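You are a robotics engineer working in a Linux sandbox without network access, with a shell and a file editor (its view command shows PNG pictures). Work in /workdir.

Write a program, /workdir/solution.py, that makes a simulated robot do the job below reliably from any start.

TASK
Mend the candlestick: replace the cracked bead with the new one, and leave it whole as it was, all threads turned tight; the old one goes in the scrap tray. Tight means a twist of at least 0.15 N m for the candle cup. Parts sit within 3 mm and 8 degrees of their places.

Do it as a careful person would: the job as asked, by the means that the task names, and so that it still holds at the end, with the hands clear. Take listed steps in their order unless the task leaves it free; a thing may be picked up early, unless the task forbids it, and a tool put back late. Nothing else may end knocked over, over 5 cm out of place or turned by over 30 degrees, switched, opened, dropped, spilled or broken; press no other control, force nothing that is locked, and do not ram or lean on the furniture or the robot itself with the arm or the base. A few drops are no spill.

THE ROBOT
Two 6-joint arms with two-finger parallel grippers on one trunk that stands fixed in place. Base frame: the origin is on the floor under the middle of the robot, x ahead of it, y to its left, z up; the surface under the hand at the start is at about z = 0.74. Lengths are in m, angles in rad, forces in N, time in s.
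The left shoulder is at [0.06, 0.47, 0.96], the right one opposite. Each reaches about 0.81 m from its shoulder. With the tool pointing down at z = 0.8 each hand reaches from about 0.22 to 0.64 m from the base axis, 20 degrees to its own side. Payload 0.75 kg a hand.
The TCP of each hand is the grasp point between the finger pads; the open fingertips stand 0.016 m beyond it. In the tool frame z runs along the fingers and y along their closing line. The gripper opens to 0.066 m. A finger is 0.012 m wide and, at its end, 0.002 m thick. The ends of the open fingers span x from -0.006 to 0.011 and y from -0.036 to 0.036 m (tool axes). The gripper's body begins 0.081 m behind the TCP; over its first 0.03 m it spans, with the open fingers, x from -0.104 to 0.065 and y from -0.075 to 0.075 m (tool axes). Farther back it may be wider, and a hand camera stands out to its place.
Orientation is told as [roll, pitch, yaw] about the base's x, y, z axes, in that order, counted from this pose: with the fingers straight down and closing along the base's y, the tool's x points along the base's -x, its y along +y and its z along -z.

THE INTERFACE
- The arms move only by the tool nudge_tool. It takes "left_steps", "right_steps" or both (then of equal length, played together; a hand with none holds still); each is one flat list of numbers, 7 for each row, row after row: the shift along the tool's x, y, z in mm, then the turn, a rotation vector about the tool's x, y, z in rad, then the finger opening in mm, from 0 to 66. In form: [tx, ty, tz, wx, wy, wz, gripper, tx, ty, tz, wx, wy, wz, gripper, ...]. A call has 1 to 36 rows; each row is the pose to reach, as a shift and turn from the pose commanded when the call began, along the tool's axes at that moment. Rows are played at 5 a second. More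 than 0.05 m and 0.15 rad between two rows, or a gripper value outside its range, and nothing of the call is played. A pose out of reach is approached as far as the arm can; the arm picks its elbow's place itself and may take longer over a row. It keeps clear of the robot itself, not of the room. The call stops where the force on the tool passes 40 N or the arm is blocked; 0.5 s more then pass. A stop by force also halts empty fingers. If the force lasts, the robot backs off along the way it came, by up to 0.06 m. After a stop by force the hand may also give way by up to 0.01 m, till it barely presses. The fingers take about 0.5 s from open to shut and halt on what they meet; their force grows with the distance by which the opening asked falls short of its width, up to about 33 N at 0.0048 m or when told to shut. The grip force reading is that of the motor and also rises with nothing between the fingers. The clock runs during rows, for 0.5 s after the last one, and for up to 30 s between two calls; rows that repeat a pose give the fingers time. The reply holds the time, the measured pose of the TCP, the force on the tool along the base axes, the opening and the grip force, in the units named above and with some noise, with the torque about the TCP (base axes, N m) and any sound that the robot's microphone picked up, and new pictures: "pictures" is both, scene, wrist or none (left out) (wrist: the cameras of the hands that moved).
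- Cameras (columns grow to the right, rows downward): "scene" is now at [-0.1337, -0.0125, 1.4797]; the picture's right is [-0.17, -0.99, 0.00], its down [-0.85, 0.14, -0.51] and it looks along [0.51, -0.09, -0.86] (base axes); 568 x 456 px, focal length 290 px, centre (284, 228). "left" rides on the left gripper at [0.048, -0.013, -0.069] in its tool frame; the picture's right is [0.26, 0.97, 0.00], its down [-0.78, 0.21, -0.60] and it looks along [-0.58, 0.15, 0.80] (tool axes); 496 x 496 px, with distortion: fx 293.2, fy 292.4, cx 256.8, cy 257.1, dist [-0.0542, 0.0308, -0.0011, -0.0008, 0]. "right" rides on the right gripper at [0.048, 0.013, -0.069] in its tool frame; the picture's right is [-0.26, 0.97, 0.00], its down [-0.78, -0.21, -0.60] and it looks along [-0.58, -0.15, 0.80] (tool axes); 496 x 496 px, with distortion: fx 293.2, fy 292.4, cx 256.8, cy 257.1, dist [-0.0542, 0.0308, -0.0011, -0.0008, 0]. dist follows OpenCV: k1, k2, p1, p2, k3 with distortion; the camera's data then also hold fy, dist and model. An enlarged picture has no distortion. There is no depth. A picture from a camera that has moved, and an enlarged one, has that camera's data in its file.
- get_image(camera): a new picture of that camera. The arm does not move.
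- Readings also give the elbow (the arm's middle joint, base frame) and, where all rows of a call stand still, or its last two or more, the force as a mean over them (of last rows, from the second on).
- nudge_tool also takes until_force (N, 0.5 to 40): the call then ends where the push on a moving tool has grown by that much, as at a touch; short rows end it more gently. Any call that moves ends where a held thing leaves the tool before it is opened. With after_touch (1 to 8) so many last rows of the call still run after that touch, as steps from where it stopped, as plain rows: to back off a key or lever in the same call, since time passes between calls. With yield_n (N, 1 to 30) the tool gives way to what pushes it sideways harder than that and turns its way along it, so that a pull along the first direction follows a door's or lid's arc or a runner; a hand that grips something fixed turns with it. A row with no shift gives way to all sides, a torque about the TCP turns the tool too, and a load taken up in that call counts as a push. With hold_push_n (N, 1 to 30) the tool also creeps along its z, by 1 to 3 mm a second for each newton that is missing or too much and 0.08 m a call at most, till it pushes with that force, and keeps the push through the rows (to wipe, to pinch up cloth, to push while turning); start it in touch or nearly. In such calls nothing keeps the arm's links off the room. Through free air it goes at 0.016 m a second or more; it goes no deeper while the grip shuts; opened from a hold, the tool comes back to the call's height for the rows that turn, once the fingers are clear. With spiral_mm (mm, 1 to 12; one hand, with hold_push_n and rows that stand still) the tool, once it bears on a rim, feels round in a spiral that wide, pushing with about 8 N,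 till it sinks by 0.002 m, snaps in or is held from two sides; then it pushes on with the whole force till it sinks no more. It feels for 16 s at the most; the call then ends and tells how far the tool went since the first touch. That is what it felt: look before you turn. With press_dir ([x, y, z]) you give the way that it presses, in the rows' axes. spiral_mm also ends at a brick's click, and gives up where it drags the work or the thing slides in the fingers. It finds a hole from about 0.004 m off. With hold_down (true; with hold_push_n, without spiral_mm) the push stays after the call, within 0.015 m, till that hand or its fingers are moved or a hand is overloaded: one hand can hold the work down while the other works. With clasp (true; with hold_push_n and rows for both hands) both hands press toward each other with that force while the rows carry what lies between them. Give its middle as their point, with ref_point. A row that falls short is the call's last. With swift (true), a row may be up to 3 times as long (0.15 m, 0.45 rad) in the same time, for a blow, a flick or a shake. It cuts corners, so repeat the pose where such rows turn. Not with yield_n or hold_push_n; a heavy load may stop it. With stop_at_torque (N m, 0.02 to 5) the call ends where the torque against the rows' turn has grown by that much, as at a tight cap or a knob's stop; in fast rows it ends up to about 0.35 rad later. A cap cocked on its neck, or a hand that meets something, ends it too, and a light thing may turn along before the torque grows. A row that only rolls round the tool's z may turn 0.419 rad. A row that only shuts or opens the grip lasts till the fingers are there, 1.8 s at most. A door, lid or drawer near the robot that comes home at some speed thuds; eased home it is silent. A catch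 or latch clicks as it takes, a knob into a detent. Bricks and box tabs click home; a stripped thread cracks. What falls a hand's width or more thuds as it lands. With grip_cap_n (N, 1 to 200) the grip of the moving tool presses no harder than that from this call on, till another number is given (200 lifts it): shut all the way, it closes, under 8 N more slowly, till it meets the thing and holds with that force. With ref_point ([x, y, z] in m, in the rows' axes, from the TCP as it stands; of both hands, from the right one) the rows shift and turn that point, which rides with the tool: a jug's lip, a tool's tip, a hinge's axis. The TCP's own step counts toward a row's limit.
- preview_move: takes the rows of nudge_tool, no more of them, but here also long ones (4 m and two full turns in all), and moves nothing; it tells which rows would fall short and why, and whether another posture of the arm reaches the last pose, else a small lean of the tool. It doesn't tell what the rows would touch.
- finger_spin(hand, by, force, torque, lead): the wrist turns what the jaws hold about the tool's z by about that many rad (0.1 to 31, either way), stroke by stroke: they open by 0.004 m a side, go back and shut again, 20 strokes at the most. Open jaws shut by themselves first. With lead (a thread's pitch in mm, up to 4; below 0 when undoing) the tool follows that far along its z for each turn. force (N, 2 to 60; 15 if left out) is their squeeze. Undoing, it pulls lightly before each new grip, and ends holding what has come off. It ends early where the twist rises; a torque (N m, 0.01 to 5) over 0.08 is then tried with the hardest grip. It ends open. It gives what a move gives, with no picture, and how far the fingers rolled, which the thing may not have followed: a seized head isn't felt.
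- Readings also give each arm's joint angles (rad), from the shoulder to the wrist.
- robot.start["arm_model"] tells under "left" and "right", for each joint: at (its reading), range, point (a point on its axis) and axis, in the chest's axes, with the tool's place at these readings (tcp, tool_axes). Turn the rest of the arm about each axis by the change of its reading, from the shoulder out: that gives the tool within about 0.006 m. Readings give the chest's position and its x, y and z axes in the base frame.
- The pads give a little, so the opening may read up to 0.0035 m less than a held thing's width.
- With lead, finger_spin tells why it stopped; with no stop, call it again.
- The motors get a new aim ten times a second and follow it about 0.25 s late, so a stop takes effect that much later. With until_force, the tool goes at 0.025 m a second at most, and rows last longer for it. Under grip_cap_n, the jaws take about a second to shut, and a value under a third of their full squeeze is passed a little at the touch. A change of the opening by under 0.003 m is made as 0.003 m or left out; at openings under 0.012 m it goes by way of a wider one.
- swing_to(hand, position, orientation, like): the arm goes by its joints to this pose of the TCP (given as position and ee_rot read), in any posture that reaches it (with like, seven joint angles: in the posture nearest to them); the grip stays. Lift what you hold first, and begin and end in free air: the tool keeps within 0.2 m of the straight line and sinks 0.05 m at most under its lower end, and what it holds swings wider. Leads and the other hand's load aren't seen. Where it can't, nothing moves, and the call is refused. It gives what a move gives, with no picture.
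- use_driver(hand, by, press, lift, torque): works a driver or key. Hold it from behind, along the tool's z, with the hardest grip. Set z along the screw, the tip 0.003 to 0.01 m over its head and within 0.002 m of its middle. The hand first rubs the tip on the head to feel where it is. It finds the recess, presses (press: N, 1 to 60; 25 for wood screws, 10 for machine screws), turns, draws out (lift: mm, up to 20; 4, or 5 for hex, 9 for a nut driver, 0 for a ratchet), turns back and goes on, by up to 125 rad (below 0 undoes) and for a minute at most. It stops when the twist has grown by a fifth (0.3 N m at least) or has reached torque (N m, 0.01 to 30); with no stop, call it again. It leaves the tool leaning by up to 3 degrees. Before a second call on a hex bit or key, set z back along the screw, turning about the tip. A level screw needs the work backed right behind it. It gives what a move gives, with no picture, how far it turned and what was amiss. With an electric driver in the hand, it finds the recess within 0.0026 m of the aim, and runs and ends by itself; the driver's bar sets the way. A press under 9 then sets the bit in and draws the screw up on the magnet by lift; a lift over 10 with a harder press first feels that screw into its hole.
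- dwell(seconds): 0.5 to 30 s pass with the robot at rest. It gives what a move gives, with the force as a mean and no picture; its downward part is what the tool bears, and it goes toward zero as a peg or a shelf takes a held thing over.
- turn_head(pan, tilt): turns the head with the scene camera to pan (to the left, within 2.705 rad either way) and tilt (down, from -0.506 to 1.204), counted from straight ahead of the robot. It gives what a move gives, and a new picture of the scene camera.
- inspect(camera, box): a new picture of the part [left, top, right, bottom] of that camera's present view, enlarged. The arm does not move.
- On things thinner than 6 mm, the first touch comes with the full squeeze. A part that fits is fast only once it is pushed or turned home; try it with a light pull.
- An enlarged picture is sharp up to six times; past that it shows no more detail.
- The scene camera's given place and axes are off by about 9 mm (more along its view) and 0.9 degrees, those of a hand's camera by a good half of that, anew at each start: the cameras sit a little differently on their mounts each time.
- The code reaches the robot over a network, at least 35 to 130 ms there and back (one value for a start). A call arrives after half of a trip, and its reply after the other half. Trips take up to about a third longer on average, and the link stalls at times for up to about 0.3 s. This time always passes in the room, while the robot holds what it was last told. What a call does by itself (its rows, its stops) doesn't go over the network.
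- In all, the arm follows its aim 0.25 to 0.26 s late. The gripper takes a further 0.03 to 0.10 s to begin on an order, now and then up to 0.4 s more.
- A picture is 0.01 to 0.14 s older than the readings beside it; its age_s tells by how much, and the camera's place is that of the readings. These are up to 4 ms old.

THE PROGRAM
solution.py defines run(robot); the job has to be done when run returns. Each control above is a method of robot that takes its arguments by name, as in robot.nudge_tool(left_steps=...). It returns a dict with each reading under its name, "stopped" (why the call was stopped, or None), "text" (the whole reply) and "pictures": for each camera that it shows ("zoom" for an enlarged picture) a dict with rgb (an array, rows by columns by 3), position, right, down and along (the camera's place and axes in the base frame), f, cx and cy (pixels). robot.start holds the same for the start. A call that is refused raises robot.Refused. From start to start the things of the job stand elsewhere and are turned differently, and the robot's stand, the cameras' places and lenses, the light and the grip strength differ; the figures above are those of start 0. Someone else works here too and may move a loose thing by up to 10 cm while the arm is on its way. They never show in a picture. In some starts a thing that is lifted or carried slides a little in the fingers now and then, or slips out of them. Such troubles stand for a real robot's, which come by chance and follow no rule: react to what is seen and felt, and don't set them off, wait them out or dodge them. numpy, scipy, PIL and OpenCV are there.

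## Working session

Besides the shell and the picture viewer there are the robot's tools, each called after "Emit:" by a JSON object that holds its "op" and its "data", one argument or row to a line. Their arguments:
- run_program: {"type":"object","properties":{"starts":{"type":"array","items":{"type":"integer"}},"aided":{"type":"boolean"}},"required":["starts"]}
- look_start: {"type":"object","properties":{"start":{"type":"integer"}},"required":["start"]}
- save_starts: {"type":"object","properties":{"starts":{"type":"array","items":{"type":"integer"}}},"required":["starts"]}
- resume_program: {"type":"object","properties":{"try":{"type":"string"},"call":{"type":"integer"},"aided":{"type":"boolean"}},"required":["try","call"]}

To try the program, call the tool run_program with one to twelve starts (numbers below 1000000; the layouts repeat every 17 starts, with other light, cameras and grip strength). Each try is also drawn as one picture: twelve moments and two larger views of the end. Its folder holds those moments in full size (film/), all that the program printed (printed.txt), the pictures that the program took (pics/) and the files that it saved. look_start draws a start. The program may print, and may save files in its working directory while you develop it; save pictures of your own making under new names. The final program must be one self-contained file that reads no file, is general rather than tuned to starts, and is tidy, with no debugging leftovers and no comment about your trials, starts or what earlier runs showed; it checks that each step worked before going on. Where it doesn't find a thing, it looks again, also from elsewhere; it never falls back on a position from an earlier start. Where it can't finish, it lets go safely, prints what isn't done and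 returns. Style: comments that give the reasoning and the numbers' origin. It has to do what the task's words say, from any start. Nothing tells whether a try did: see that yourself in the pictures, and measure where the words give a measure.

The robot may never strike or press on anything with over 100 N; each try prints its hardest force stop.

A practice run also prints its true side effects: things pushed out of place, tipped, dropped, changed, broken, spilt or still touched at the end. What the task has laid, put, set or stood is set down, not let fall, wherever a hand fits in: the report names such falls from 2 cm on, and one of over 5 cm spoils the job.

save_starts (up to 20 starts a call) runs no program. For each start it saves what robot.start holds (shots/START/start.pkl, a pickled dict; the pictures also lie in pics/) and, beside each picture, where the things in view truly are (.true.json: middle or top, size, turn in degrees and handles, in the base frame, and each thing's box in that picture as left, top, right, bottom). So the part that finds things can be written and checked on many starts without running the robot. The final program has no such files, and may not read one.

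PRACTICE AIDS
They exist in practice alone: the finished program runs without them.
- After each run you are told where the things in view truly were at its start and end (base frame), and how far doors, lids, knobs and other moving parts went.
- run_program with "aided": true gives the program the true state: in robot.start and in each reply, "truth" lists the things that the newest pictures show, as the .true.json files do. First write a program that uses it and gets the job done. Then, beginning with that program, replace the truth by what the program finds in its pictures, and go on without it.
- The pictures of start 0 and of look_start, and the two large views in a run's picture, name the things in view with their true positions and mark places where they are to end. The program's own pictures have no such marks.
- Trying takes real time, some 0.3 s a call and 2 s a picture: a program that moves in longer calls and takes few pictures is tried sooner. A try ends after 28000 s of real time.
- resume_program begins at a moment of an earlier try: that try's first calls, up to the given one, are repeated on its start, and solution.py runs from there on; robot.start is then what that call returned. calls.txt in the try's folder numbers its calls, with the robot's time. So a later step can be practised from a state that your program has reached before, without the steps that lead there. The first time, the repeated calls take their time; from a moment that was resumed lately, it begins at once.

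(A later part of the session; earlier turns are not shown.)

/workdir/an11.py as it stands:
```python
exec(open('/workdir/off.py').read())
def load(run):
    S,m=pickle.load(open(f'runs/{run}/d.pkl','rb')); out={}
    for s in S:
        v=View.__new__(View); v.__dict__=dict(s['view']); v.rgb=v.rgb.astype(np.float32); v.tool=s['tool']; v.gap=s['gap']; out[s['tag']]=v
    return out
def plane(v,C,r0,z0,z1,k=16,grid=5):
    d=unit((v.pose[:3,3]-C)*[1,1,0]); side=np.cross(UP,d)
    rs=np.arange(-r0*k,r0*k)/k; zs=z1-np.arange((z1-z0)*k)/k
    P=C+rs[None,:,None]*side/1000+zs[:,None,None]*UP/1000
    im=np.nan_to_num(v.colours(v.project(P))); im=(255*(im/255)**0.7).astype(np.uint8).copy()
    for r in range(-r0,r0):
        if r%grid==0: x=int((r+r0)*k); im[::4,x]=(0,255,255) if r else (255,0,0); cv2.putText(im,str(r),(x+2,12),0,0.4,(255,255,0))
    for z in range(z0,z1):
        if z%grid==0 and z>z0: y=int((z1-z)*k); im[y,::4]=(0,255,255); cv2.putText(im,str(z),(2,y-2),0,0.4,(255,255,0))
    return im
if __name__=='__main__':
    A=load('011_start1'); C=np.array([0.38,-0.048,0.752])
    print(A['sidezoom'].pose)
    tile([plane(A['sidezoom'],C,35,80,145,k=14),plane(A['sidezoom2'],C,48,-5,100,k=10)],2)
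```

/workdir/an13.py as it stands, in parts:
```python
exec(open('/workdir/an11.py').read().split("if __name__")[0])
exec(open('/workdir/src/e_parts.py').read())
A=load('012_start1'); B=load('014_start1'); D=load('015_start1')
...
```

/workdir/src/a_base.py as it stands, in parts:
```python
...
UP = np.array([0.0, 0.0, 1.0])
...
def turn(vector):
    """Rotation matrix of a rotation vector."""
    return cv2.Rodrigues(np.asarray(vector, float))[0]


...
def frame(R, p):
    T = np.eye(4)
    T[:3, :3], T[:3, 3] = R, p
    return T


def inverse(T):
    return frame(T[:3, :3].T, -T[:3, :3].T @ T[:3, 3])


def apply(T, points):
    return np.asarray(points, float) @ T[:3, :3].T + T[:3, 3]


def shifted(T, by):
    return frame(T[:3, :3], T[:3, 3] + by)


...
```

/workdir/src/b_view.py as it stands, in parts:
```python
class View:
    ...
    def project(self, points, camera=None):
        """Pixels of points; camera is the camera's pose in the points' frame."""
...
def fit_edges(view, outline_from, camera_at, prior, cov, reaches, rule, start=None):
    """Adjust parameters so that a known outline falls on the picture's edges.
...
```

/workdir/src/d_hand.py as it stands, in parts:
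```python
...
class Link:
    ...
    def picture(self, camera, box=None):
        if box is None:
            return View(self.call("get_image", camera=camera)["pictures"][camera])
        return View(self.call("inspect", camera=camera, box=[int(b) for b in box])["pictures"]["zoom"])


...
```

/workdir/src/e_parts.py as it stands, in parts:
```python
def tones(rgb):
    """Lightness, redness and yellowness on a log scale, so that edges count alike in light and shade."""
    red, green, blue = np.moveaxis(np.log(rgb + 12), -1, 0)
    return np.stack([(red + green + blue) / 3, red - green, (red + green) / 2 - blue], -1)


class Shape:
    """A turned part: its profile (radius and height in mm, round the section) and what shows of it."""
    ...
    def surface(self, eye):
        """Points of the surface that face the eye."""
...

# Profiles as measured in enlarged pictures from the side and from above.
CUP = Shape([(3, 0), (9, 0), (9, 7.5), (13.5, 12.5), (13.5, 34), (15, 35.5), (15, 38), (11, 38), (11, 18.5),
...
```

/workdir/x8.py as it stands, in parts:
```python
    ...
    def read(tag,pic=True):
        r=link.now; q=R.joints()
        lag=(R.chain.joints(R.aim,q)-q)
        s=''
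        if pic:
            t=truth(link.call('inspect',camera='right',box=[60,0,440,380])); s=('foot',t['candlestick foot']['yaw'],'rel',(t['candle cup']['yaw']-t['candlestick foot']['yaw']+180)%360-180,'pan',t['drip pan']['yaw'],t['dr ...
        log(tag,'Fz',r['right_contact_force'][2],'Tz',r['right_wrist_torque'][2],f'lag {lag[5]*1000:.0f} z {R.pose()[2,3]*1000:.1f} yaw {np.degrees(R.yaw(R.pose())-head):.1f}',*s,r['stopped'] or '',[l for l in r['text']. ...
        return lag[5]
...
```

View /workdir/m.png

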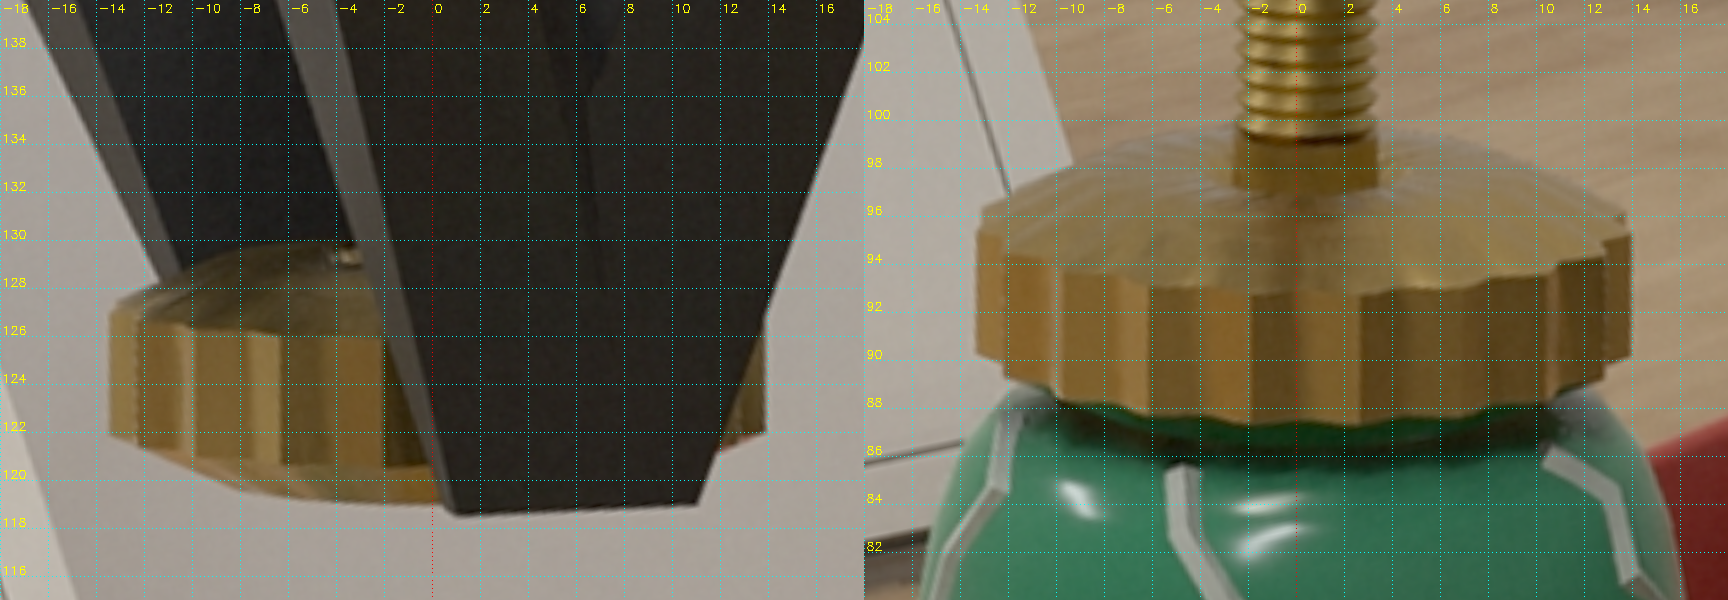

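```bash
cd /workdir && for r in 018 019 020; do echo == $r; cut -c1-150 runs/${r}_start1/log.txt | tail -62 | awk 'NR%1==0' | head -62; done | head -150; ls runs/020_start1; cat runs/020_start1/printed.txt | tail -20
```

```text
== 018
left fingers True
touch t 50.4 true [336.2 -37.7 775.9] F [-4.1, 7.9, 9.0] T [0.1, -0.13, 0.05] gap 0.0 gf 24.4 stop None
[-0.0311  0.0101  0.0135]
pressed t 52.0 true [336.2 -37.9 775.7] F [3.6, -4.2, 20.0] T [0.09, -0.49, -0.09] gap 0.0 gf 23.9 stop None
[-0.0315  0.0099  0.0129]
gripped F [3.6, 3.8, 0.5] Tz -0.01 lag 1 z 885.2 yaw 0.1 ('cup', -90.0, 'foot', -90.0, 'rel', 0.0)  []
CHECKPOINT held 51
a 1.7 F [-3.2, -3.3, -0.2] Tz -0.03 lag -5 z 885.3 yaw 1.4 ('cup', -89.0, 'foot', -90.0, 'rel', 1.0)  []
a 3.4 F [-0.2, -0.5, 0.1] Tz -0.02 lag -8 z 885.3 yaw 3.0 ('cup', -87.0, 'foot', -90.0, 'rel', 3.0)  []
a 5.2 F [1.3, 1.0, 0.2] Tz -0.03 lag -8 z 885.4 yaw 4.8 ('cup', -85.0, 'foot', -90.0, 'rel', 5.0)  []
a 6.9 F [2.9, 3.3, -0.6] Tz -0.04 lag -4 z 885.3 yaw 6.7 ('cup', -83.0, 'foot', -90.0, 'rel', 7.0)  []
a 8.6 F [1.0, 1.9, 0.6] Tz -0.01 lag -4 z 885.3 yaw 8.4 ('cup', -82.0, 'foot', -90.0, 'rel', 8.0)  []
a 10.3 F [-2.0, -3.1, -1.5] Tz -0.01 lag -3 z 885.4 yaw 10.2 ('cup', -80.0, 'foot', -90.0, 'rel', 10.0)  []
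a 12.0 F [-1.5, -0.6, 1.3] Tz 0.0 lag -3 z 885.3 yaw 11.9 ('cup', -78.0, 'foot', -90.0, 'rel', 12.0)  []
a 13.8 F [-1.1, -0.5, -1.5] Tz -0.03 lag -3 z 885.5 yaw 13.6 ('cup', -76.0, 'foot', -90.0, 'rel', 14.0)  []
a 15.5 F [-4.6, -4.3, 0.2] Tz -0.06 lag -6 z 885.4 yaw 15.2 ('cup', -75.0, 'foot', -90.0, 'rel', 15.0)  []
a 17.2 F [-0.8, -0.5, 0.4] Tz -0.03 lag -5 z 885.5 yaw 17.1 ('cup', -73.0, 'foot', -90.0, 'rel', 17.0)  []
tighten
a 14.3 F [-1.0, -2.5, -0.6] Tz 0.02 lag -2 z 885.4 yaw 14.2 ('cup', -76.0, 'foot', -90.0, 'rel', 14.0)  []
a 11.5 F [1.3, 2.6, 0.2] Tz 0.03 lag 3 z 885.4 yaw 11.7 ('cup', -79.0, 'foot', -90.0, 'rel', 11.0)  []
a 8.6 F [-0.6, -0.1, -2.5] Tz 0.03 lag 6 z 885.4 yaw 9.0 ('cup', -81.0, 'foot', -90.0, 'rel', 9.0)  []
a 5.7 F [4.6, 6.1, -0.3] Tz 0.04 lag 2 z 885.4 yaw 5.9 ('cup', -84.0, 'foot', -90.0, 'rel', 6.0)  []
a 2.9 F [2.4, 2.4, 0.3] Tz 0.03 lag 6 z 885.4 yaw 3.2 ('cup', -87.0, 'foot', -90.0, 'rel', 3.0)  []
a 0.0 F [1.8, 2.7, 0.1] Tz 0.05 lag 9 z 885.4 yaw 0.5 ('cup', -90.0, 'foot', -90.0, 'rel', 0.0)  []
a -2.9 F [2.4, 1.4, -0.4] Tz 0.05 lag 7 z 885.4 yaw -2.5 ('cup', -93.0, 'foot', -90.0, 'rel', -3.0)  []
a -5.7 F [0.8, 0.3, -1.9] Tz 0.08 lag 10 z 885.4 yaw -5.1 ('cup', -95.0, 'foot', -90.0, 'rel', -5.0)  []
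a -8.6 F [-2.3, -3.0, -7.9] Tz 0.0 lag 4 z 885.4 yaw -8.3 ('cup', -98.0, 'foot', -90.0, 'rel', -8.0)  []
a -11.5 F [-0.3, -1.5, -5.1] Tz 0.02 lag 6 z 885.4 yaw -11.1 ('cup', -101.0, 'foot', -90.0, 'rel', -11.0)  []
a -14.3 F [2.3, 4.2, 0.4] Tz 0.02 lag 9 z 885.4 yaw -13.8 ('cup', -104.0, 'foot', -90.0, 'rel', -14.0)  []
a -17.2 F [-1.0, 0.0, -1.9] Tz 0.03 lag 4 z 885.4 yaw -16.9 ('cup', -107.0, 'foot', -90.0, 'rel', -17.0)  []
a -20.1 F [1.1, 0.4, -0.5] Tz 0.07 lag 11 z 885.3 yaw -19.4 ('cup', -109.0, 'foot', -90.0, 'rel', -19.0)  []
a -22.9 F [-4.2, -5.7, -6.9] Tz -0.05 lag 3 z 885.4 yaw -22.7 ('cup', -113.0, 'foot', -90.0, 'rel', -23.0)  []
a -25.8 F [1.4, 1.0, -2.6] Tz 0.03 lag 5 z 885.4 yaw -25.4 ('cup', -116.0, 'foot', -90.0, 'rel', -26.0)  []
a -28.6 F [-2.9, -2.4, -4.8] Tz 0.0 lag 6 z 885.4 yaw -28.2 ('cup', -118.0, 'foot', -90.0, 'rel', -28.0)  []
a -31.5 F [-2.0, -1.5, -3.7] Tz 0.02 lag 2 z 885.4 yaw -31.3 ('cup', -121.0, 'foot', -90.0, 'rel', -31.0)  []
a -34.4 F [-1.9, -0.5, -5.1] Tz 0.06 lag 2 z 885.3 yaw -34.2 ('cup', -124.0, 'foot', -90.0, 'rel', -34.0)  []
a -37.2 F [3.5, 4.9, 0.3] Tz 0.01 lag 3 z 885.3 yaw -37.0 ('cup', -127.0, 'foot', -90.0, 'rel', -37.0)  []
a -40.1 F [-0.5, 1.6, -2.0] Tz 0.07 lag 10 z 885.3 yaw -39.5 ('cup', -130.0, 'foot', -90.0, 'rel', -40.0)  []
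a -43.0 F [1.4, 3.2, 0.2] Tz 0.04 lag 6 z 885.3 yaw -42.6 ('cup', -133.0, 'foot', -90.0, 'rel', -43.0)  []
a -45.8 F [2.0, 4.2, 1.1] Tz 0.07 lag 12 z 885.3 yaw -45.1 ('cup', -135.0, 'foot', -90.0, 'rel', -45.0)  []
loosen
a -43.0 F [-0.7, -1.8, -6.2] Tz -0.06 lag -4 z 885.4 yaw -43.1 ('cup', -133.0, 'foot', -90.0, 'rel', -43.0)  []
a -40.1 F [-2.6, -3.4, -4.8] Tz 0.01 lag -3 z 885.3 yaw -40.2 ('cup', -130.0, 'foot', -90.0, 'rel', -40.0)  []
a -37.2 F [3.1, 3.9, -1.5] Tz -0.04 lag -4 z 885.4 yaw -37.4 ('cup', -127.0, 'foot', -90.0, 'rel', -37.0)  []
a -34.4 F [2.3, 2.4, -2.5] Tz 0.0 lag -6 z 885.4 yaw -34.6 ('cup', -125.0, 'foot', -90.0, 'rel', -35.0)  []
a -31.5 F [-3.1, -4.4, 0.2] Tz 0.0 lag -1 z 885.4 yaw -31.5 ('cup', -121.0, 'foot', -90.0, 'rel', -31.0)  []
a -28.6 F [1.5, 1.7, -0.8] Tz -0.05 lag -4 z 885.4 yaw -28.8 ('cup', -119.0, 'foot', -90.0, 'rel', -29.0)  []
a -25.8 F [-0.2, -0.9, -0.8] Tz -0.03 lag -4 z 885.4 yaw -25.9 ('cup', -116.0, 'foot', -90.0, 'rel', -26.0)  []
a -22.9 F [0.9, 1.0, -1.2] Tz -0.06 lag -5 z 885.4 yaw -23.1 ('cup', -113.0, 'foot', -90.0, 'rel', -23.0)  []
a -20.1 F [0.6, 2.7, 0.1] Tz 0.01 lag -4 z 885.4 yaw -20.2 ('cup', -110.0, 'foot', -90.0, 'rel', -20.0)  []
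a -17.2 F [3.6, 3.1, -0.7] Tz -0.03 lag -5 z 885.4 yaw -17.4 ('cup', -107.0, 'foot', -90.0, 'rel', -17.0)  []
a -14.3 F [-0.8, -1.0, -2.4] Tz -0.01 lag -5 z 885.5 yaw -14.6 ('cup', -105.0, 'foot', -90.0, 'rel', -15.0)  []
a -11.5 F [-2.2, -2.3, -0.4] Tz -0.01 lag -1 z 885.4 yaw -11.4 ('cup', -101.0, 'foot', -90.0, 'rel', -11.0)  []
a -8.6 F [-1.3, -1.3, -1.3] Tz -0.02 lag -8 z 885.5 yaw -8.9 ('cup', -99.0, 'foot', -90.0, 'rel', -9.0)  []
a -5.7 F [0.5, -0.2, -2.9] Tz -0.02 lag -4 z 885.5 yaw -5.9 ('cup', -96.0, 'foot', -90.0, 'rel', -6.0)  []
a -2.9 F [-4.5, -5.9, 0.1] Tz 0.0 lag -0 z 885.5 yaw -2.8 ('cup', -93.0, 'foot', -90.0, 'rel', -3.0)  []
a 0.0 F [-4.4, -2.8, -0.4] Tz -0.06 lag -4 z 885.5 yaw -0.2 ('cup', -90.0, 'foot', -90.0, 'rel', 0.0)  []
a 2.9 F [2.3, 3.4, 0.9] Tz -0.06 lag -5 z 885.6 yaw 2.7 ('cup', -87.0, 'foot', -90.0, 'rel', 3.0)  []
a 5.7 F [-6.5, -6.8, -0.1] Tz -0.01 lag -3 z 885.5 yaw 5.6 ('cup', -84.0, 'foot', -90.0, 'rel', 6.0)  []
a 8.6 F [3.5, 5.1, -0.5] Tz -0.02 lag -4 z 885.5 yaw 8.4 ('cup', -82.0, 'foot', -90.0, 'rel', 8.0)  []
a 11.5 F [5.0, 6.5, -0.9] Tz 0.04 lag -0 z 885.5 yaw 11.5 ('cup', -79.0, 'foot', -90.0, 'rel', 11.0)  []
left t 154.3 true [335.3 -36.7 775.8] F [0.5, 0.3, 21.5] T [0.04, -0.33, 0.02] gap 0.0 gf 24.6 stop None
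== 019
a -51.6 Fz 1.0 Tz 0.07 lag 7 z 885.3 yaw -51.1 foot -90.0 rel -51.0 pan -90.0 0.854 0.872  
a -56.7 Fz -3.5 Tz 0.01 lag 5 z 885.4 yaw -56.4 foot -90.0 rel -56.0 pan -90.0 0.854 0.872  
a -61.9 Fz -0.6 Tz 0.05 lag 6 z 885.3 yaw -61.5 foot -90.0 rel -61.0 pan -90.0 0.854 0.872  
a -67.0 Fz -2.3 Tz 0.01 lag 2 z 885.3 yaw -66.8 foot -90.0 rel -67.0 pan -90.0 0.854 0.872  
a -72.2 Fz -1.5 Tz 0.05 lag 3 z 885.4 yaw -71.9 foot -90.0 rel -72.0 pan -90.0 0.854 0.872  
a -77.3 Fz -0.3 Tz 0.03 lag 7 z 885.4 yaw -76.9 foot -90.0 rel -77.0 pan -90.0 0.854 0.872  
a -82.5 Fz -1.4 Tz 0.04 lag 7 z 885.3 yaw -82.0 foot -90.0 rel -82.0 pan -90.0 0.854 0.872  
a -87.7 Fz -3.2 Tz 0.08 lag 2 z 885.4 yaw -87.4 foot -90.0 rel -87.0 pan -90.0 0.854 0.872  
a -92.8 Fz -1.5 Tz 0.02 lag 3 z 885.4 yaw -92.5 foot -90.0 rel -92.0 pan -90.0 0.854 0.872  
a -98.0 Fz -0.1 Tz 0.02 lag 7 z 885.4 yaw -97.4 foot -90.0 rel -97.0 pan -90.0 0.854 0.872  
a -103.1 Fz -0.7 Tz 0.07 lag 1 z 885.3 yaw -103.0 foot -90.0 rel -103.0 pan -90.0 0.854 0.872  
a -108.3 Fz 0.2 Tz 0.02 lag 3 z 885.3 yaw -108.1 foot -90.0 rel -108.0 pan -90.0 0.854 0.872  
a -113.4 Fz -3.4 Tz 0.03 lag 3 z 885.4 yaw -113.2 foot -90.0 rel -113.0 pan -90.0 0.854 0.872  
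a -118.6 Fz -3.4 Tz 0.03 lag 1 z 885.4 yaw -118.4 foot -90.0 rel -118.0 pan -90.0 0.854 0.872  
a -123.8 Fz -1.2 Tz -0.01 lag 7 z 885.4 yaw -123.3 foot -90.0 rel -123.0 pan -90.0 0.854 0.872  
a -128.9 Fz -0.3 Tz 0.07 lag 9 z 885.4 yaw -128.3 foot -90.0 rel -128.0 pan -90.0 0.854 0.872  
a -134.1 Fz 1.7 Tz 0.05 lag 4 z 885.2 yaw -133.8 foot -90.0 rel -134.0 pan -90.0 0.854 0.872  
a -139.2 Fz -3.6 Tz 0.02 lag 8 z 885.3 yaw -138.8 foot -91.0 rel -138.0 pan -90.0 0.854 0.872  
a -144.4 Fz -3.0 Tz 0.05 lag 6 z 885.5 yaw -144.0 foot -91.0 rel -143.0 pan -91.0 0.854 0.872  
a -149.5 Fz -1.5 Tz -0.01 lag 1 z 885.3 yaw -149.5 foot -91.0 rel -148.0 pan -91.0 0.854 0.872  
a -154.7 Fz -1.6 Tz 0.03 lag 10 z 885.3 yaw -154.2 foot -91.0 rel -153.0 pan -91.0 0.854 0.872  
a -159.9 Fz -1.0 Tz 0.0 lag 8 z 885.4 yaw -159.4 foot -91.0 rel -158.0 pan -91.0 0.854 0.872  
a -165.0 Fz 0.1 Tz 0.03 lag 9 z 885.4 yaw -164.5 foot -91.0 rel -163.0 pan -91.0 0.854 0.872  
loosen
a -162.1 Fz -1.3 Tz -0.03 lag -8 z 885.4 yaw -162.5 foot -91.0 rel -161.0 pan -91.0 0.854 0.872  
a -159.3 Fz -0.3 Tz -0.05 lag -7 z 885.3 yaw -159.6 foot -91.0 rel -158.0 pan -91.0 0.854 0.872  
a -156.4 Fz 0.3 Tz -0.02 lag -3 z 885.3 yaw -156.5 foot -91.0 rel -155.0 pan -91.0 0.854 0.872  
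a -153.6 Fz -0.1 Tz -0.01 lag -2 z 885.4 yaw -153.6 foot -91.0 rel -152.0 pan -91.0 0.854 0.872  
a -150.7 Fz 0.0 Tz -0.02 lag -11 z 885.4 yaw -151.2 foot -91.0 rel -150.0 pan -91.0 0.854 0.872  
a -147.8 Fz 0.1 Tz -0.04 lag -6 z 885.3 yaw -148.1 foot -91.0 rel -147.0 pan -91.0 0.854 0.872  
a -145.0 Fz -0.2 Tz -0.05 lag -10 z 885.4 yaw -145.4 foot -91.0 rel -144.0 pan -91.0 0.854 0.872  
a -142.1 Fz 0.0 Tz -0.02 lag -9 z 885.4 yaw -142.5 foot -91.0 rel -141.0 pan -91.0 0.854 0.872  
a -139.2 Fz -0.5 Tz -0.04 lag -5 z 885.5 yaw -139.4 foot -91.0 rel -138.0 pan -91.0 0.854 0.872  
a -136.4 Fz -2.0 Tz 0.03 lag -5 z 885.5 yaw -136.5 foot -91.0 rel -135.0 pan -91.0 0.854 0.872  
a -133.5 Fz -0.5 Tz -0.03 lag -8 z 885.4 yaw -133.9 foot -91.0 rel -133.0 pan -91.0 0.854 0.872  
a -130.6 Fz -0.3 Tz -0.04 lag -4 z 885.4 yaw -130.7 foot -91.0 rel -129.0 pan -91.0 0.854 0.872  
a -127.8 Fz 0.0 Tz -0.05 lag -6 z 885.4 yaw -128.0 foot -91.0 rel -127.0 pan -91.0 0.854 0.872  
a -124.9 Fz 0.5 Tz -0.06 lag -6 z 885.4 yaw -125.1 foot -91.0 rel -124.0 pan -91.0 0.854 0.872  
a -122.0 Fz -0.8 Tz -0.04 lag -9 z 885.5 yaw -122.4 foot -91.0 rel -121.0 pan -91.0 0.854 0.872  
a -119.2 Fz -1.9 Tz -0.03 lag -5 z 885.5 yaw -119.3 foot -91.0 rel -118.0 pan -91.0 0.854 0.872  
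a -116.3 Fz -0.9 Tz -0.02 lag -2 z 885.5 yaw -116.3 foot -91.0 rel -115.0 pan -91.0 0.854 0.872  
a -113.4 Fz 0.3 Tz 0.0 lag -1 z 885.5 yaw -113.4 foot -91.0 rel -112.0 pan -91.0 0.854 0.872  
a -110.6 Fz -0.3 Tz -0.06 lag -6 z 885.5 yaw -110.8 foot -91.0 rel -110.0 pan -91.0 0.854 0.872  
a -107.7 Fz 0.6 Tz -0.05 lag -7 z 885.5 yaw -108.0 foot -91.0 rel -107.0 pan -91.0 0.854 0.872  
a -104.9 Fz 0.5 Tz -0.01 lag -7 z 885.5 yaw -105.1 foot -91.0 rel -104.0 pan -91.0 0.854 0.872  
a -102.0 Fz 0.3 Tz 0.01 lag -6 z 885.5 yaw -102.2 foot -91.0 rel -101.0 pan -91.0 0.854 0.872  
a -99.1 Fz -1.5 Tz -0.03 lag -3 z 885.5 yaw -99.1 foot -91.0 rel -98.0 pan -91.0 0.854 0.872  
a -96.3 Fz -0.2 Tz -0.01 lag -7 z 885.5 yaw -96.5 foot -91.0 rel -95.0 pan -91.0 0.854 0.872  
tighten
a -101.4 Fz -2.7 Tz -0.01 lag 1 z 885.5 yaw -101.3 foot -91.0 rel -100.0 pan -91.0 0.854 0.872  
a -106.6 Fz 0.7 Tz 0.03 lag 2 z 885.5 yaw -106.4 foot -91.0 rel -105.0 pan -91.0 0.854 0.872  
a -111.7 Fz -0.1 Tz 0.01 lag 6 z 885.5 yaw -111.3 foot -91.0 rel -110.0 pan -91.0 0.854 0.872  
a -116.9 Fz -0.4 Tz 0.09 lag 4 z 885.5 yaw -116.6 foot -91.0 rel -115.0 pan -91.0 0.854 0.872  
a -122.0 Fz 0.0 Tz -0.03 lag 1 z 885.5 yaw -121.9 foot -91.0 rel -121.0 pan -91.0 0.854 0.872  
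a -127.2 Fz 1.2 Tz -0.02 lag 3 z 885.5 yaw -127.0 foot -91.0 rel -126.0 pan -91.0 0.854 0.872  
a -132.4 Fz 0.0 Tz 0.01 lag 1 z 885.5 yaw -132.2 foot -91.0 rel -131.0 pan -91.0 0.854 0.872  
a -137.5 Fz -0.2 Tz 0.0 lag 2 z 885.4 yaw -137.3 foot -91.0 rel -136.0 pan -91.0 0.854 0.872  
a -142.7 Fz 1.8 Tz 0.02 lag 5 z 885.4 yaw -142.3 foot -91.0 rel -141.0 pan -91.0 0.854 0.872  
a -147.8 Fz 0.4 Tz 0.0 lag 1 z 885.4 yaw -147.7 foot -91.0 rel -146.0 pan -91.0 0.854 0.872  
a -153.0 Fz 0.6 Tz 0.06 lag 7 z 885.4 yaw -152.5 foot -91.0 rel -151.0 pan -91.0 0.854 0.872  
a -158.1 Fz -0.7 Tz 0.06 lag 9 z 885.4 yaw -157.6 foot -91.0 rel -156.0 pan -91.0 0.854 0.872  
a -163.3 Fz -0.3 Tz 0.05 lag 7 z 885.4 yaw -162.9 foot -91.0 rel -161.0 pan -91.0 0.854 0.872  
== 020
pre Fz -6.6 Tz -0.02 lag 4 z 885.2 yaw -114.2 foot -90.0 rel -114.0 pan -90.0 0.854 0.872  
tighten
a 130.6 Fz -1.8 Tz -0.01 lag 5 z 886.0 yaw 130.9  
a 123.8 Fz -0.5 Tz 0.02 lag 6 z 886.0 yaw 124.1  
a 116.9 Fz -2.2 Tz 0.04 lag 6 z 886.0 yaw 117.3  
a 110.0 Fz -4.2 Tz 0.05 lag 9 z 886.0 yaw 110.6  
a 103.1 Fz -0.9 Tz 0.03 lag 5 z 885.9 yaw 103.5 foot -90.0 rel -148.0 pan -90.0 0.854 0.872  
a 96.3 Fz -2.5 Tz 0.0 lag 2 z 886.0 yaw 96.4  
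a 89.4 Fz -1.6 Tz 0.02 lag 3 z 886.0 yaw 89.6  
a 82.5 Fz 0.4 Tz 0.03 lag 0 z 885.9 yaw 82.6  
a 75.6 Fz 0.9 Tz 0.02 lag 5 z 885.9 yaw 76.0  
a 68.8 Fz 0.6 Tz 0.0 lag 4 z 885.8 yaw 69.0 foot -90.0 rel 177.0 pan -90.0 0.854 0.872  
a 61.9 Fz -2.7 Tz 0.06 lag 9 z 885.8 yaw 62.4  
a 55.0 Fz 0.7 Tz -0.06 lag 1 z 885.8 yaw 55.1  
a 48.1 Fz -0.3 Tz 0.06 lag 5 z 885.8 yaw 48.5  
a 41.3 Fz 0.3 Tz 0.09 lag 14 z 885.7 yaw 42.1 foot -90.0 rel 153.0 pan -90.0 0.854 0.871  
a 34.4 Fz 0.6 Tz 0.19 lag 25 z 885.9 yaw 35.9 foot -90.0 rel 153.0 pan -91.0 0.854 0.871  
a 27.5 Fz 0.6 Tz 0.2 lag 25 z 886.1 yaw 29.1 foot -91.0 rel 154.0 pan -91.0 0.854 0.871  
a 20.6 Fz 3.3 Tz 0.19 lag 28 z 885.8 yaw 22.3 foot -91.0 rel 154.0 pan -91.0 0.854 0.871  
a 13.8 Fz -0.8 Tz 0.31 lag 40 z 885.7 yaw 16.1 foot -91.0 rel 154.0 pan -91.0 0.854 0.871  
a 6.9 Fz 0.9 Tz 0.22 lag 26 z 885.8 yaw 8.4 foot -91.0 rel 154.0 pan -91.0 0.854 0.871  
a -0.0 Fz 4.3 Tz 0.4 lag 41 z 885.8 yaw 2.5 foot -91.0 rel 154.0 pan -91.0 0.854 0.872  
CHECKPOINT seated 89
calls.txt
ck_seated.txt
d.pkl
film
film.png
log.txt
pics
printed.txt
solution.py
```

```bash
cd /workdir && ls runs/002_start0/pics runs/003_start1/pics | head -40; python3 - <<'E'
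import pickle,glob,json,numpy as np
for s in range(17):
    T={}
    for cam in ('scene','left','right'):
        d=json.load(open(f'/workdir/shots/{s}/pics/000_{cam}.true.json'))
        d=d if isinstance(d,list) else d['things']
        T.update({t['name']:t for t in d})
    st=pickle.load(open(f'/workdir/shots/{s}/start.pkl','rb'))
    c=np.array(T['candlestick foot']['centre']); b=np.array(T['new bead']['centre']) if 'new bead' in T else None
    print(s,c[:2],None if b is None else np.round((b-c)[:2],3),T['repair board']['yaw'],st['chest position'],st['head pan, tilt'],st['left_position'],st['right_position'])
print(st['arm_model']['right']['range'])
E
```

```text
runs/002_start0/pics:
000_left.json
000_left.png
000_right.json
000_right.png
000_scene.json
000_scene.png
003_scene.json
003_scene.png
004_zoom.json
004_zoom.png
005_zoom.json
005_zoom.png
006_right.json
006_right.png
007_zoom.json
007_zoom.png
008_right.json
008_right.png
008_scene.json
008_scene.png

runs/003_start1/pics:
000_left.json
000_left.png
000_right.json
000_right.png
000_scene.json
000_scene.png
005_right.json
005_right.png
005_scene.json
005_scene.png
006_right.json
006_right.png
006_scene.json
006_scene.png
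007_right.json
007_right.png
007_scene.json
0 [ 0.48  -0.048] [-0.005  0.109] -90.0 [0.0, -0.0001, 0.96] [-0.168, 1.03] [0.3321, 0.1178, 0.9897] [0.2618, -0.1217, 1.0771]
1 [ 0.38  -0.048] [0.008 0.138] -90.0 [0.0001, 0.0, 0.9599] [-0.347, 0.876] [0.3401, 0.0938, 0.9888] [0.2913, -0.1994, 1.106]
2 [ 0.38  -0.048] [0.101 0.05 ] -90.0 [0.0001, 0.0001, 0.96] [0.042, 1.04] [0.348, 0.0536, 0.9878] [0.3664, -0.1994, 1.0265]
3 [ 0.48  -0.048] [0.006 0.141] -90.0 [0.0, -0.0, 0.96] [-0.19, 0.674] [0.277, 0.0818, 1.0654] [0.379, -0.172, 0.989]
4 [ 0.38  -0.098] [0.033 0.089] -90.0 [0.0, -0.0001, 0.9599] [-0.4, 1.04] [0.351, 0.0291, 0.9878] [0.4579, -0.3406, 1.0148]
5 [ 0.43  -0.048] [-0.029  0.129] -90.0 [-0.0001, -0.0, 0.96] [-0.408, 0.808] [0.2802, 0.0698, 1.058] [0.3197, -0.15, 1.0624]
6 [ 0.48  -0.098] [0.058 0.103] -90.0 [0.0001, -0.0001, 0.96] [-0.164, 0.843] [0.3487, 0.0488, 0.9877] [0.3935, -0.2628, 1.0459]
7 [ 0.33  -0.098] [0.088 0.116] -90.0 [0.0, -0.0001, 0.96] [-0.159, 1.031] [0.3502, 0.0391, 1.0253] [0.3606, -0.2975, 1.0552]
8 [ 0.48  -0.098] [-0.038  0.154] -90.0 [0.0003, 0.0002, 0.96] [-0.03, 1.004] [0.3498, 0.0403, 1.0241] [0.3601, -0.211, 1.0106]
9 [ 0.33  -0.098] [-0.028  0.116] -90.0 [-0.0001, -0.0001, 0.96] [-0.552, 0.831] [0.3468, 0.0615, 1.0099] [0.3357, -0.2488, 1.1035]
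10 [ 0.43  -0.048] [0.114 0.131] -90.0 [-0.0001, 0.0002, 0.96] [-0.291, 0.644] [0.2825, 0.0598, 1.0725] [0.3178, -0.1542, 1.0634]
11 [ 0.38  -0.048] [0.117 0.111] -90.0 [0.0, -0.0, 0.9601] [0.162, 1.049] [0.3472, 0.0626, 0.9885] [0.3168, -0.1555, 1.0695]
12 [ 0.38  -0.098] [0.041 0.093] -90.0 [0.0001, 0.0, 0.9602] [-0.103, 0.972] [0.3509, 0.0287, 0.9879] [0.4101, -0.4016, 1.0282]
13 [ 0.43  -0.048] [0.    0.171] -90.0 [-0.0, -0.0001, 0.96] [0.044, 0.92] [0.3451, 0.0697, 0.9888] [0.3191, -0.1513, 1.0219]
14 [ 0.38  -0.048] [0.078 0.144] -90.0 [0.0001, -0.0002, 0.9599] [-0.087, 0.953] [0.3343, 0.1133, 0.9891] [0.4104, -0.2796, 1.052]
15 [ 0.48  -0.048] [0.039 0.198] -90.0 [-0.0, 0.0002, 0.96] [-0.216, 1.087] [0.3321, 0.1176, 0.9891] [0.2591, -0.1283, 1.0893]
16 [ 0.38  -0.148] [-0.025  0.197] -90.0 [-0.0, 0.0, 0.9601] [-0.377, 0.86] [0.3505, 0.0343, 0.9873] [0.4054, -0.3808, 1.0671]
[[-3.05433, 3.05433], [-1.81514, 1.22173], [0.0, 0.0], [0.03491, 3.10669], [-3.05433, 3.05433], [-1.8326, 2.19911], [-3.05433, 3.05433]]
```

```bash
cd /workdir && python3 - <<'E'
s=open('src/e_parts.py').read()
s=s[:s.index('# Profiles as measured')]
s+='''# Profiles as measured in enlarged pictures from the side and from above. Holes are drawn blind,
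# since their far ends make no clear edge. The foot comes with its stem, lower collar and rod.
CUP = Shape([(3, 0), (9, 0), (9, 7.5), (13.5, 12.5), (13.5, 34), (15, 37), (15, 38), (11, 38), (11, 18.5),
             (0, 18.5), (0, 12), (3, 12)], [(15, 38), (11, 38)], (1, 2, 2), is_silver)
PAN = Shape([(3.6, 0), (10, 0), (24, 2), (28, 4.5), (28, 11), (26.8, 11), (26.3, 5), (13, 3), (12, 4), (4.5, 4),
             (3.6, 3.2), (3.6, 1), (0, 1), (0, 0.5), (3.6, 0.5)], [(12, 4), (4.5, 4)], (1, 2, 2), is_silver)
COLLAR = Shape([(3.6, 0), (7.5, 0), (13.1, 2), (13.1, 7), (7.5, 9), (4.5, 9), (3.6, 8.2), (3.6, 5), (0, 5), (0, 4),
                (3.6, 4)], [(3.6, 8.2)], (0.4, 2, 2), is_gilt)
BEAD = Shape([(3.6, 0.8), (4.5, 0), (11, 0), (13.2, 1.2), (14.2, 3), (15.1, 5.5), (15.8, 9.5), (16, 13), (15.8, 16.5),
              (15.1, 20.5), (14.2, 23), (13.2, 24.8), (11, 26), (4.5, 26), (3.6, 25.2), (3.6, 14), (0, 14), (0, 12),
              (3.6, 12)], [(3.6, 0.8), (3.6, 25.2)], (0.4, 2, 1), is_green)
FOOT = Shape([(0, 0), (42, 0), (42, 3), (38.1, 6), (19, 13), (13, 21), (13, 24), (11.5, 24), (11.5, 54), (13.1, 56),
              (13.1, 61), (7.5, 63), (3, 63), (3, 112), (2.1, 113), (0, 113)], [(38.1, 6)], (1, 2, 2), is_silver)


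class Sighting:
    """Seeks one shape in one picture. Poses are in the frame in which the camera's pose is given."""

    def __init__(self, view, camera, shape):
        self.view, self.camera, self.shape = view, camera, shape
        # for each pixel, how clearly an edge runs there and which way, as twice its normal's angle
        gy, gx = np.gradient(cv2.GaussianBlur(tones(view.rgb) * shape.weights, (0, 0), 1.0), axis=(0, 1))
        xx, yy, xy = (gx * gx).sum(-1), (gy * gy).sum(-1), (gx * gy).sum(-1)
        self.field = cv2.GaussianBlur(np.dstack([xx - yy, 2 * xy]) / (xx + yy + 0.03 ** 2)[..., None], (0, 0), 1.0)

    def pixel_size(self, point):
        return np.linalg.norm(point - self.camera[:3, 3]) / self.view.focal[0]

    def slide(self, T, axes, half):
        """The best score (1 is perfect) and pose within half of T along these two axes."""
        camera = inverse(T) @ self.camera
        outline = self.shape.outline(camera[:3, 3])
        _, normals = self.view.normals(camera, *outline)
        wanted = np.c_[normals[:, 0] ** 2 - normals[:, 1] ** 2, 2 * normals[:, 0] * normals[:, 1]]
        steps = np.linspace(-half, half, int(np.ceil(half / self.pixel_size(T[:3, 3]))) + 1)
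        shifts = np.stack(np.meshgrid(steps, steps), -1).reshape(-1, 2) @ axes
        pixels = self.view.project(apply(T, outline[0]) + shifts[:, None], self.camera)
        scores = (np.nan_to_num(self.view.colours(pixels, self.field)) * wanted).sum(-1).mean(1)
        return scores.max(), shifted(T, shifts[scores.argmax()])

    def refine(self, T, spread):
        """The pose fitted to the edges, and the share of the outline that met one.

        spread is how far it may be off: along its own three axes, and tilted about its x and y.
        """
        middle = frame(np.eye(3), self.shape.height / 2 * UP)

        def pose(x):
            return T @ middle @ frame(turn([x[3], x[4], 0.0]), x[:3]) @ inverse(middle)

        x, _, met = fit_edges(self.view, self.shape.outline, lambda x: inverse(pose(x)) @ self.camera,
                              np.zeros(5), np.diag(spread) ** 2, (6, 4, 3), self.shape.rule)
        return pose(x), met.mean()

    def score(self, T):
        return self.slide(T, np.eye(3)[:2], 0.0)[0]

    def has_its_colour(self, T):
        points = apply(T, self.shape.surface(apply(inverse(T), self.camera[:3, 3])))
        colours = self.view.colours(self.view.project(points, self.camera)[None])[0]
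        colours = colours[~np.isnan(colours[:, 0])]
        return len(colours) > 0 and self.shape.fits_colour(np.median(tones(colours), 0))
'''
open('src/e_parts.py','w').write(s)
E
cat > an15.py <<'E'
exec(open('/workdir/an13.py').read().split("if __name__=='__main__':\n  ims")[0])
import time
def wide(v,shape,mid,radius):
    s=Sighting(v,v.pose,shape); half=16*s.pixel_size(mid); out=[]
    g=np.arange(-np.ceil(radius/2/half),np.ceil(radius/2/half)+1)*2*half
    for dx in g:
        for dy in g:
            p=mid+[dx,dy,0]; uv=v.project(p+shape.height/2*UP)
            if np.hypot(dx,dy)<radius+half and (uv>0).all() and (uv<v.rgb.shape[1::-1]).all():
                out.append(s.slide(frame(np.eye(3),p),np.eye(3)[:2],half))
    out.sort(key=lambda o:-o[0]); res=[]
    for sc,T in out[:4]:
        T2,met=s.refine(T,[.003,.003,.0005,.01,.01])
        if all(np.linalg.norm(T2[:3,3]-r[1][:3,3])>0.003 for r in res): res.append((sc,T2,met,s.score(T2),s.has_its_colour(T2)))
    return res,len(out)
if __name__=='__main__':
  for tag,S,mid in [('cup_parked',A,[.31,-.139,.752]),('pan_parked',A,[.31,-.199,.752]),('collar_parked',A,[.311,-.258,.752]),('new_over_R',B,[.388,.09,.752]),('cup_over_R',B,[.31,-.139,.752]),('pan_over_R',B,[.31,-.199,.752])]:
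    print(tag)
    for name,shape in (('cup',CUP),('pan',PAN),('collar',COLLAR),('bead',BEAD)):
        t=time.time(); res,n=wide(S[tag],shape,np.array(mid),0.11)
        print(f'  {name:7s} {n} {time.time()-t:.1f}s',' | '.join(f'{sc:.2f}>{s2:.2f} m{met:.2f} c{int(c)} {np.round(T[:2,3]*1000)}' for sc,T,met,s2,c in res[:3]))
E
python3 an15.py
```

```text
cup_parked
  cup     122 0.8s 0.65>0.67 m0.90 c1 [ 309. -140.] | 0.29>0.28 m0.31 c0 [ 397. -186.] | 0.28>0.27 m0.30 c1 [340. -66.]
  pan     129 0.7s 0.36>0.35 m0.30 c1 [365. -59.] | 0.34>0.35 m0.31 c1 [372. -63.] | 0.27>0.25 m0.26 c1 [366. -68.]
  collar  129 0.4s 0.40>0.37 m0.43 c1 [ 410. -188.] | 0.36>0.36 m0.49 c0 [ 321. -131.] | 0.30>0.34 m0.42 c0 [ 403. -213.]
  bead    124 0.6s 0.39>0.39 m0.37 c0 [ 318. -136.] | 0.33>0.33 m0.35 c0 [353. -46.] | 0.30>0.30 m0.28 c0 [ 411. -189.]
pan_parked
  cup     116 0.6s 0.47>0.48 m0.64 c1 [ 309. -139.] | 0.33>0.33 m0.34 c0 [ 397. -192.]
  pan     120 0.7s 0.75>0.77 m0.80 c1 [ 310. -199.] | 0.24>0.23 m0.28 c1 [ 409. -250.] | 0.23>0.22 m0.25 c1 [ 324. -112.]
  collar  120 0.4s 0.35>0.37 m0.33 c0 [ 327. -117.] | 0.34>0.35 m0.38 c0 [ 309. -200.] | 0.30>0.26 m0.38 c1 [ 406. -192.]
  bead    119 0.6s 0.35>0.35 m0.38 c0 [ 409. -188.] | 0.31>0.33 m0.32 c0 [ 322. -118.] | 0.28>0.29 m0.30 c0 [ 304. -204.]
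collar_parked
  cup     117 0.7s 0.39>0.38 m0.36 c0 [ 300. -263.] | 0.28>0.27 m0.15 c0 [ 304. -260.] | 0.27>0.26 m0.29 c1 [ 294. -226.]
  pan     120 0.7s 0.35>0.35 m0.30 c0 [ 312. -257.] | 0.29>0.29 m0.38 c1 [ 310. -199.] | 0.23>0.23 m0.38 c1 [ 409. -204.]
  collar  120 0.4s 0.84>0.80 m0.73 c1 [ 310. -259.] | 0.36>0.34 m0.54 c0 [ 405. -245.] | 0.31>0.29 m0.41 c0 [ 407. -205.]
  bead    119 0.5s 0.32>0.30 m0.22 c0 [ 305. -261.] | 0.29>0.28 m0.34 c0 [ 317. -209.] | 0.22>0.21 m0.26 c0 [ 297. -199.]
new_over_R
  cup     115 0.7s 0.49>0.50 m0.34 c0 [383.  84.] | 0.47>0.44 m0.27 c0 [378.  81.] | 0.45>0.45 m0.33 c0 [380.  84.]
  pan     117 0.6s 0.29>0.29 m0.33 c0 [399. 104.] | 0.27>0.24 m0.30 c0 [395. 107.] | 0.23>0.21 m0.26 c0 [386.  94.]
  collar  117 0.3s 0.50>0.44 m0.43 c0 [398. 104.] | 0.35>0.35 m0.45 c0 [390.  97.] | 0.29>0.28 m0.34 c0 [400.  97.]
  bead    117 0.5s 0.85>0.85 m0.83 c1 [388.  91.] | 0.35>0.33 m0.33 c1 [392.  98.] | 0.28>0.29 m0.24 c1 [396.  97.]
cup_over_R
  cup     116 0.6s 0.74>0.77 m0.85 c1 [ 338. -126.] | 0.32>0.31 m0.29 c1 [ 337. -131.] | 0.29>0.28 m0.31 c0 [ 397. -187.]
  pan     120 0.6s 0.42>0.43 m0.29 c1 [368. -59.] | 0.32>0.31 m0.28 c1 [374. -64.] | 0.27>0.27 m0.23 c1 [ 362. -105.]
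  collar  120 0.4s 0.49>0.51 m0.54 c0 [ 357. -113.] | 0.37>0.37 m0.37 c1 [ 408. -188.] | 0.28>0.32 m0.39 c0 [ 403. -213.]
  bead    119 0.6s 0.36>0.37 m0.28 c0 [ 354. -119.] | 0.35>0.32 m0.35 c0 [ 352. -113.] | 0.32>0.31 m0.24 c0 [ 410. -189.]
pan_over_R
  cup     120 0.7s 0.61>0.65 m0.91 c1 [ 338. -126.] | 0.34>0.34 m0.32 c1 [ 340. -122.] | 0.31>0.32 m0.38 c0 [ 397. -191.]
  pan     121 0.7s 0.80>0.81 m0.86 c1 [ 310. -199.] | 0.26>0.27 m0.27 c1 [ 330. -134.] | 0.22>0.22 m0.22 c1 [ 302. -200.]
  collar  122 0.4s 0.39>0.38 m0.34 c0 [360. -94.] | 0.38>0.38 m0.46 c0 [ 309. -200.] | 0.28>0.28 m0.49 c1 [ 406. -187.]
  bead    121 0.6s 0.31>0.31 m0.35 c0 [ 409. -189.] | 0.28>0.30 m0.43 c0 [ 406. -190.] | 0.25>0.24 m0.20 c0 [ 300. -191.]
```

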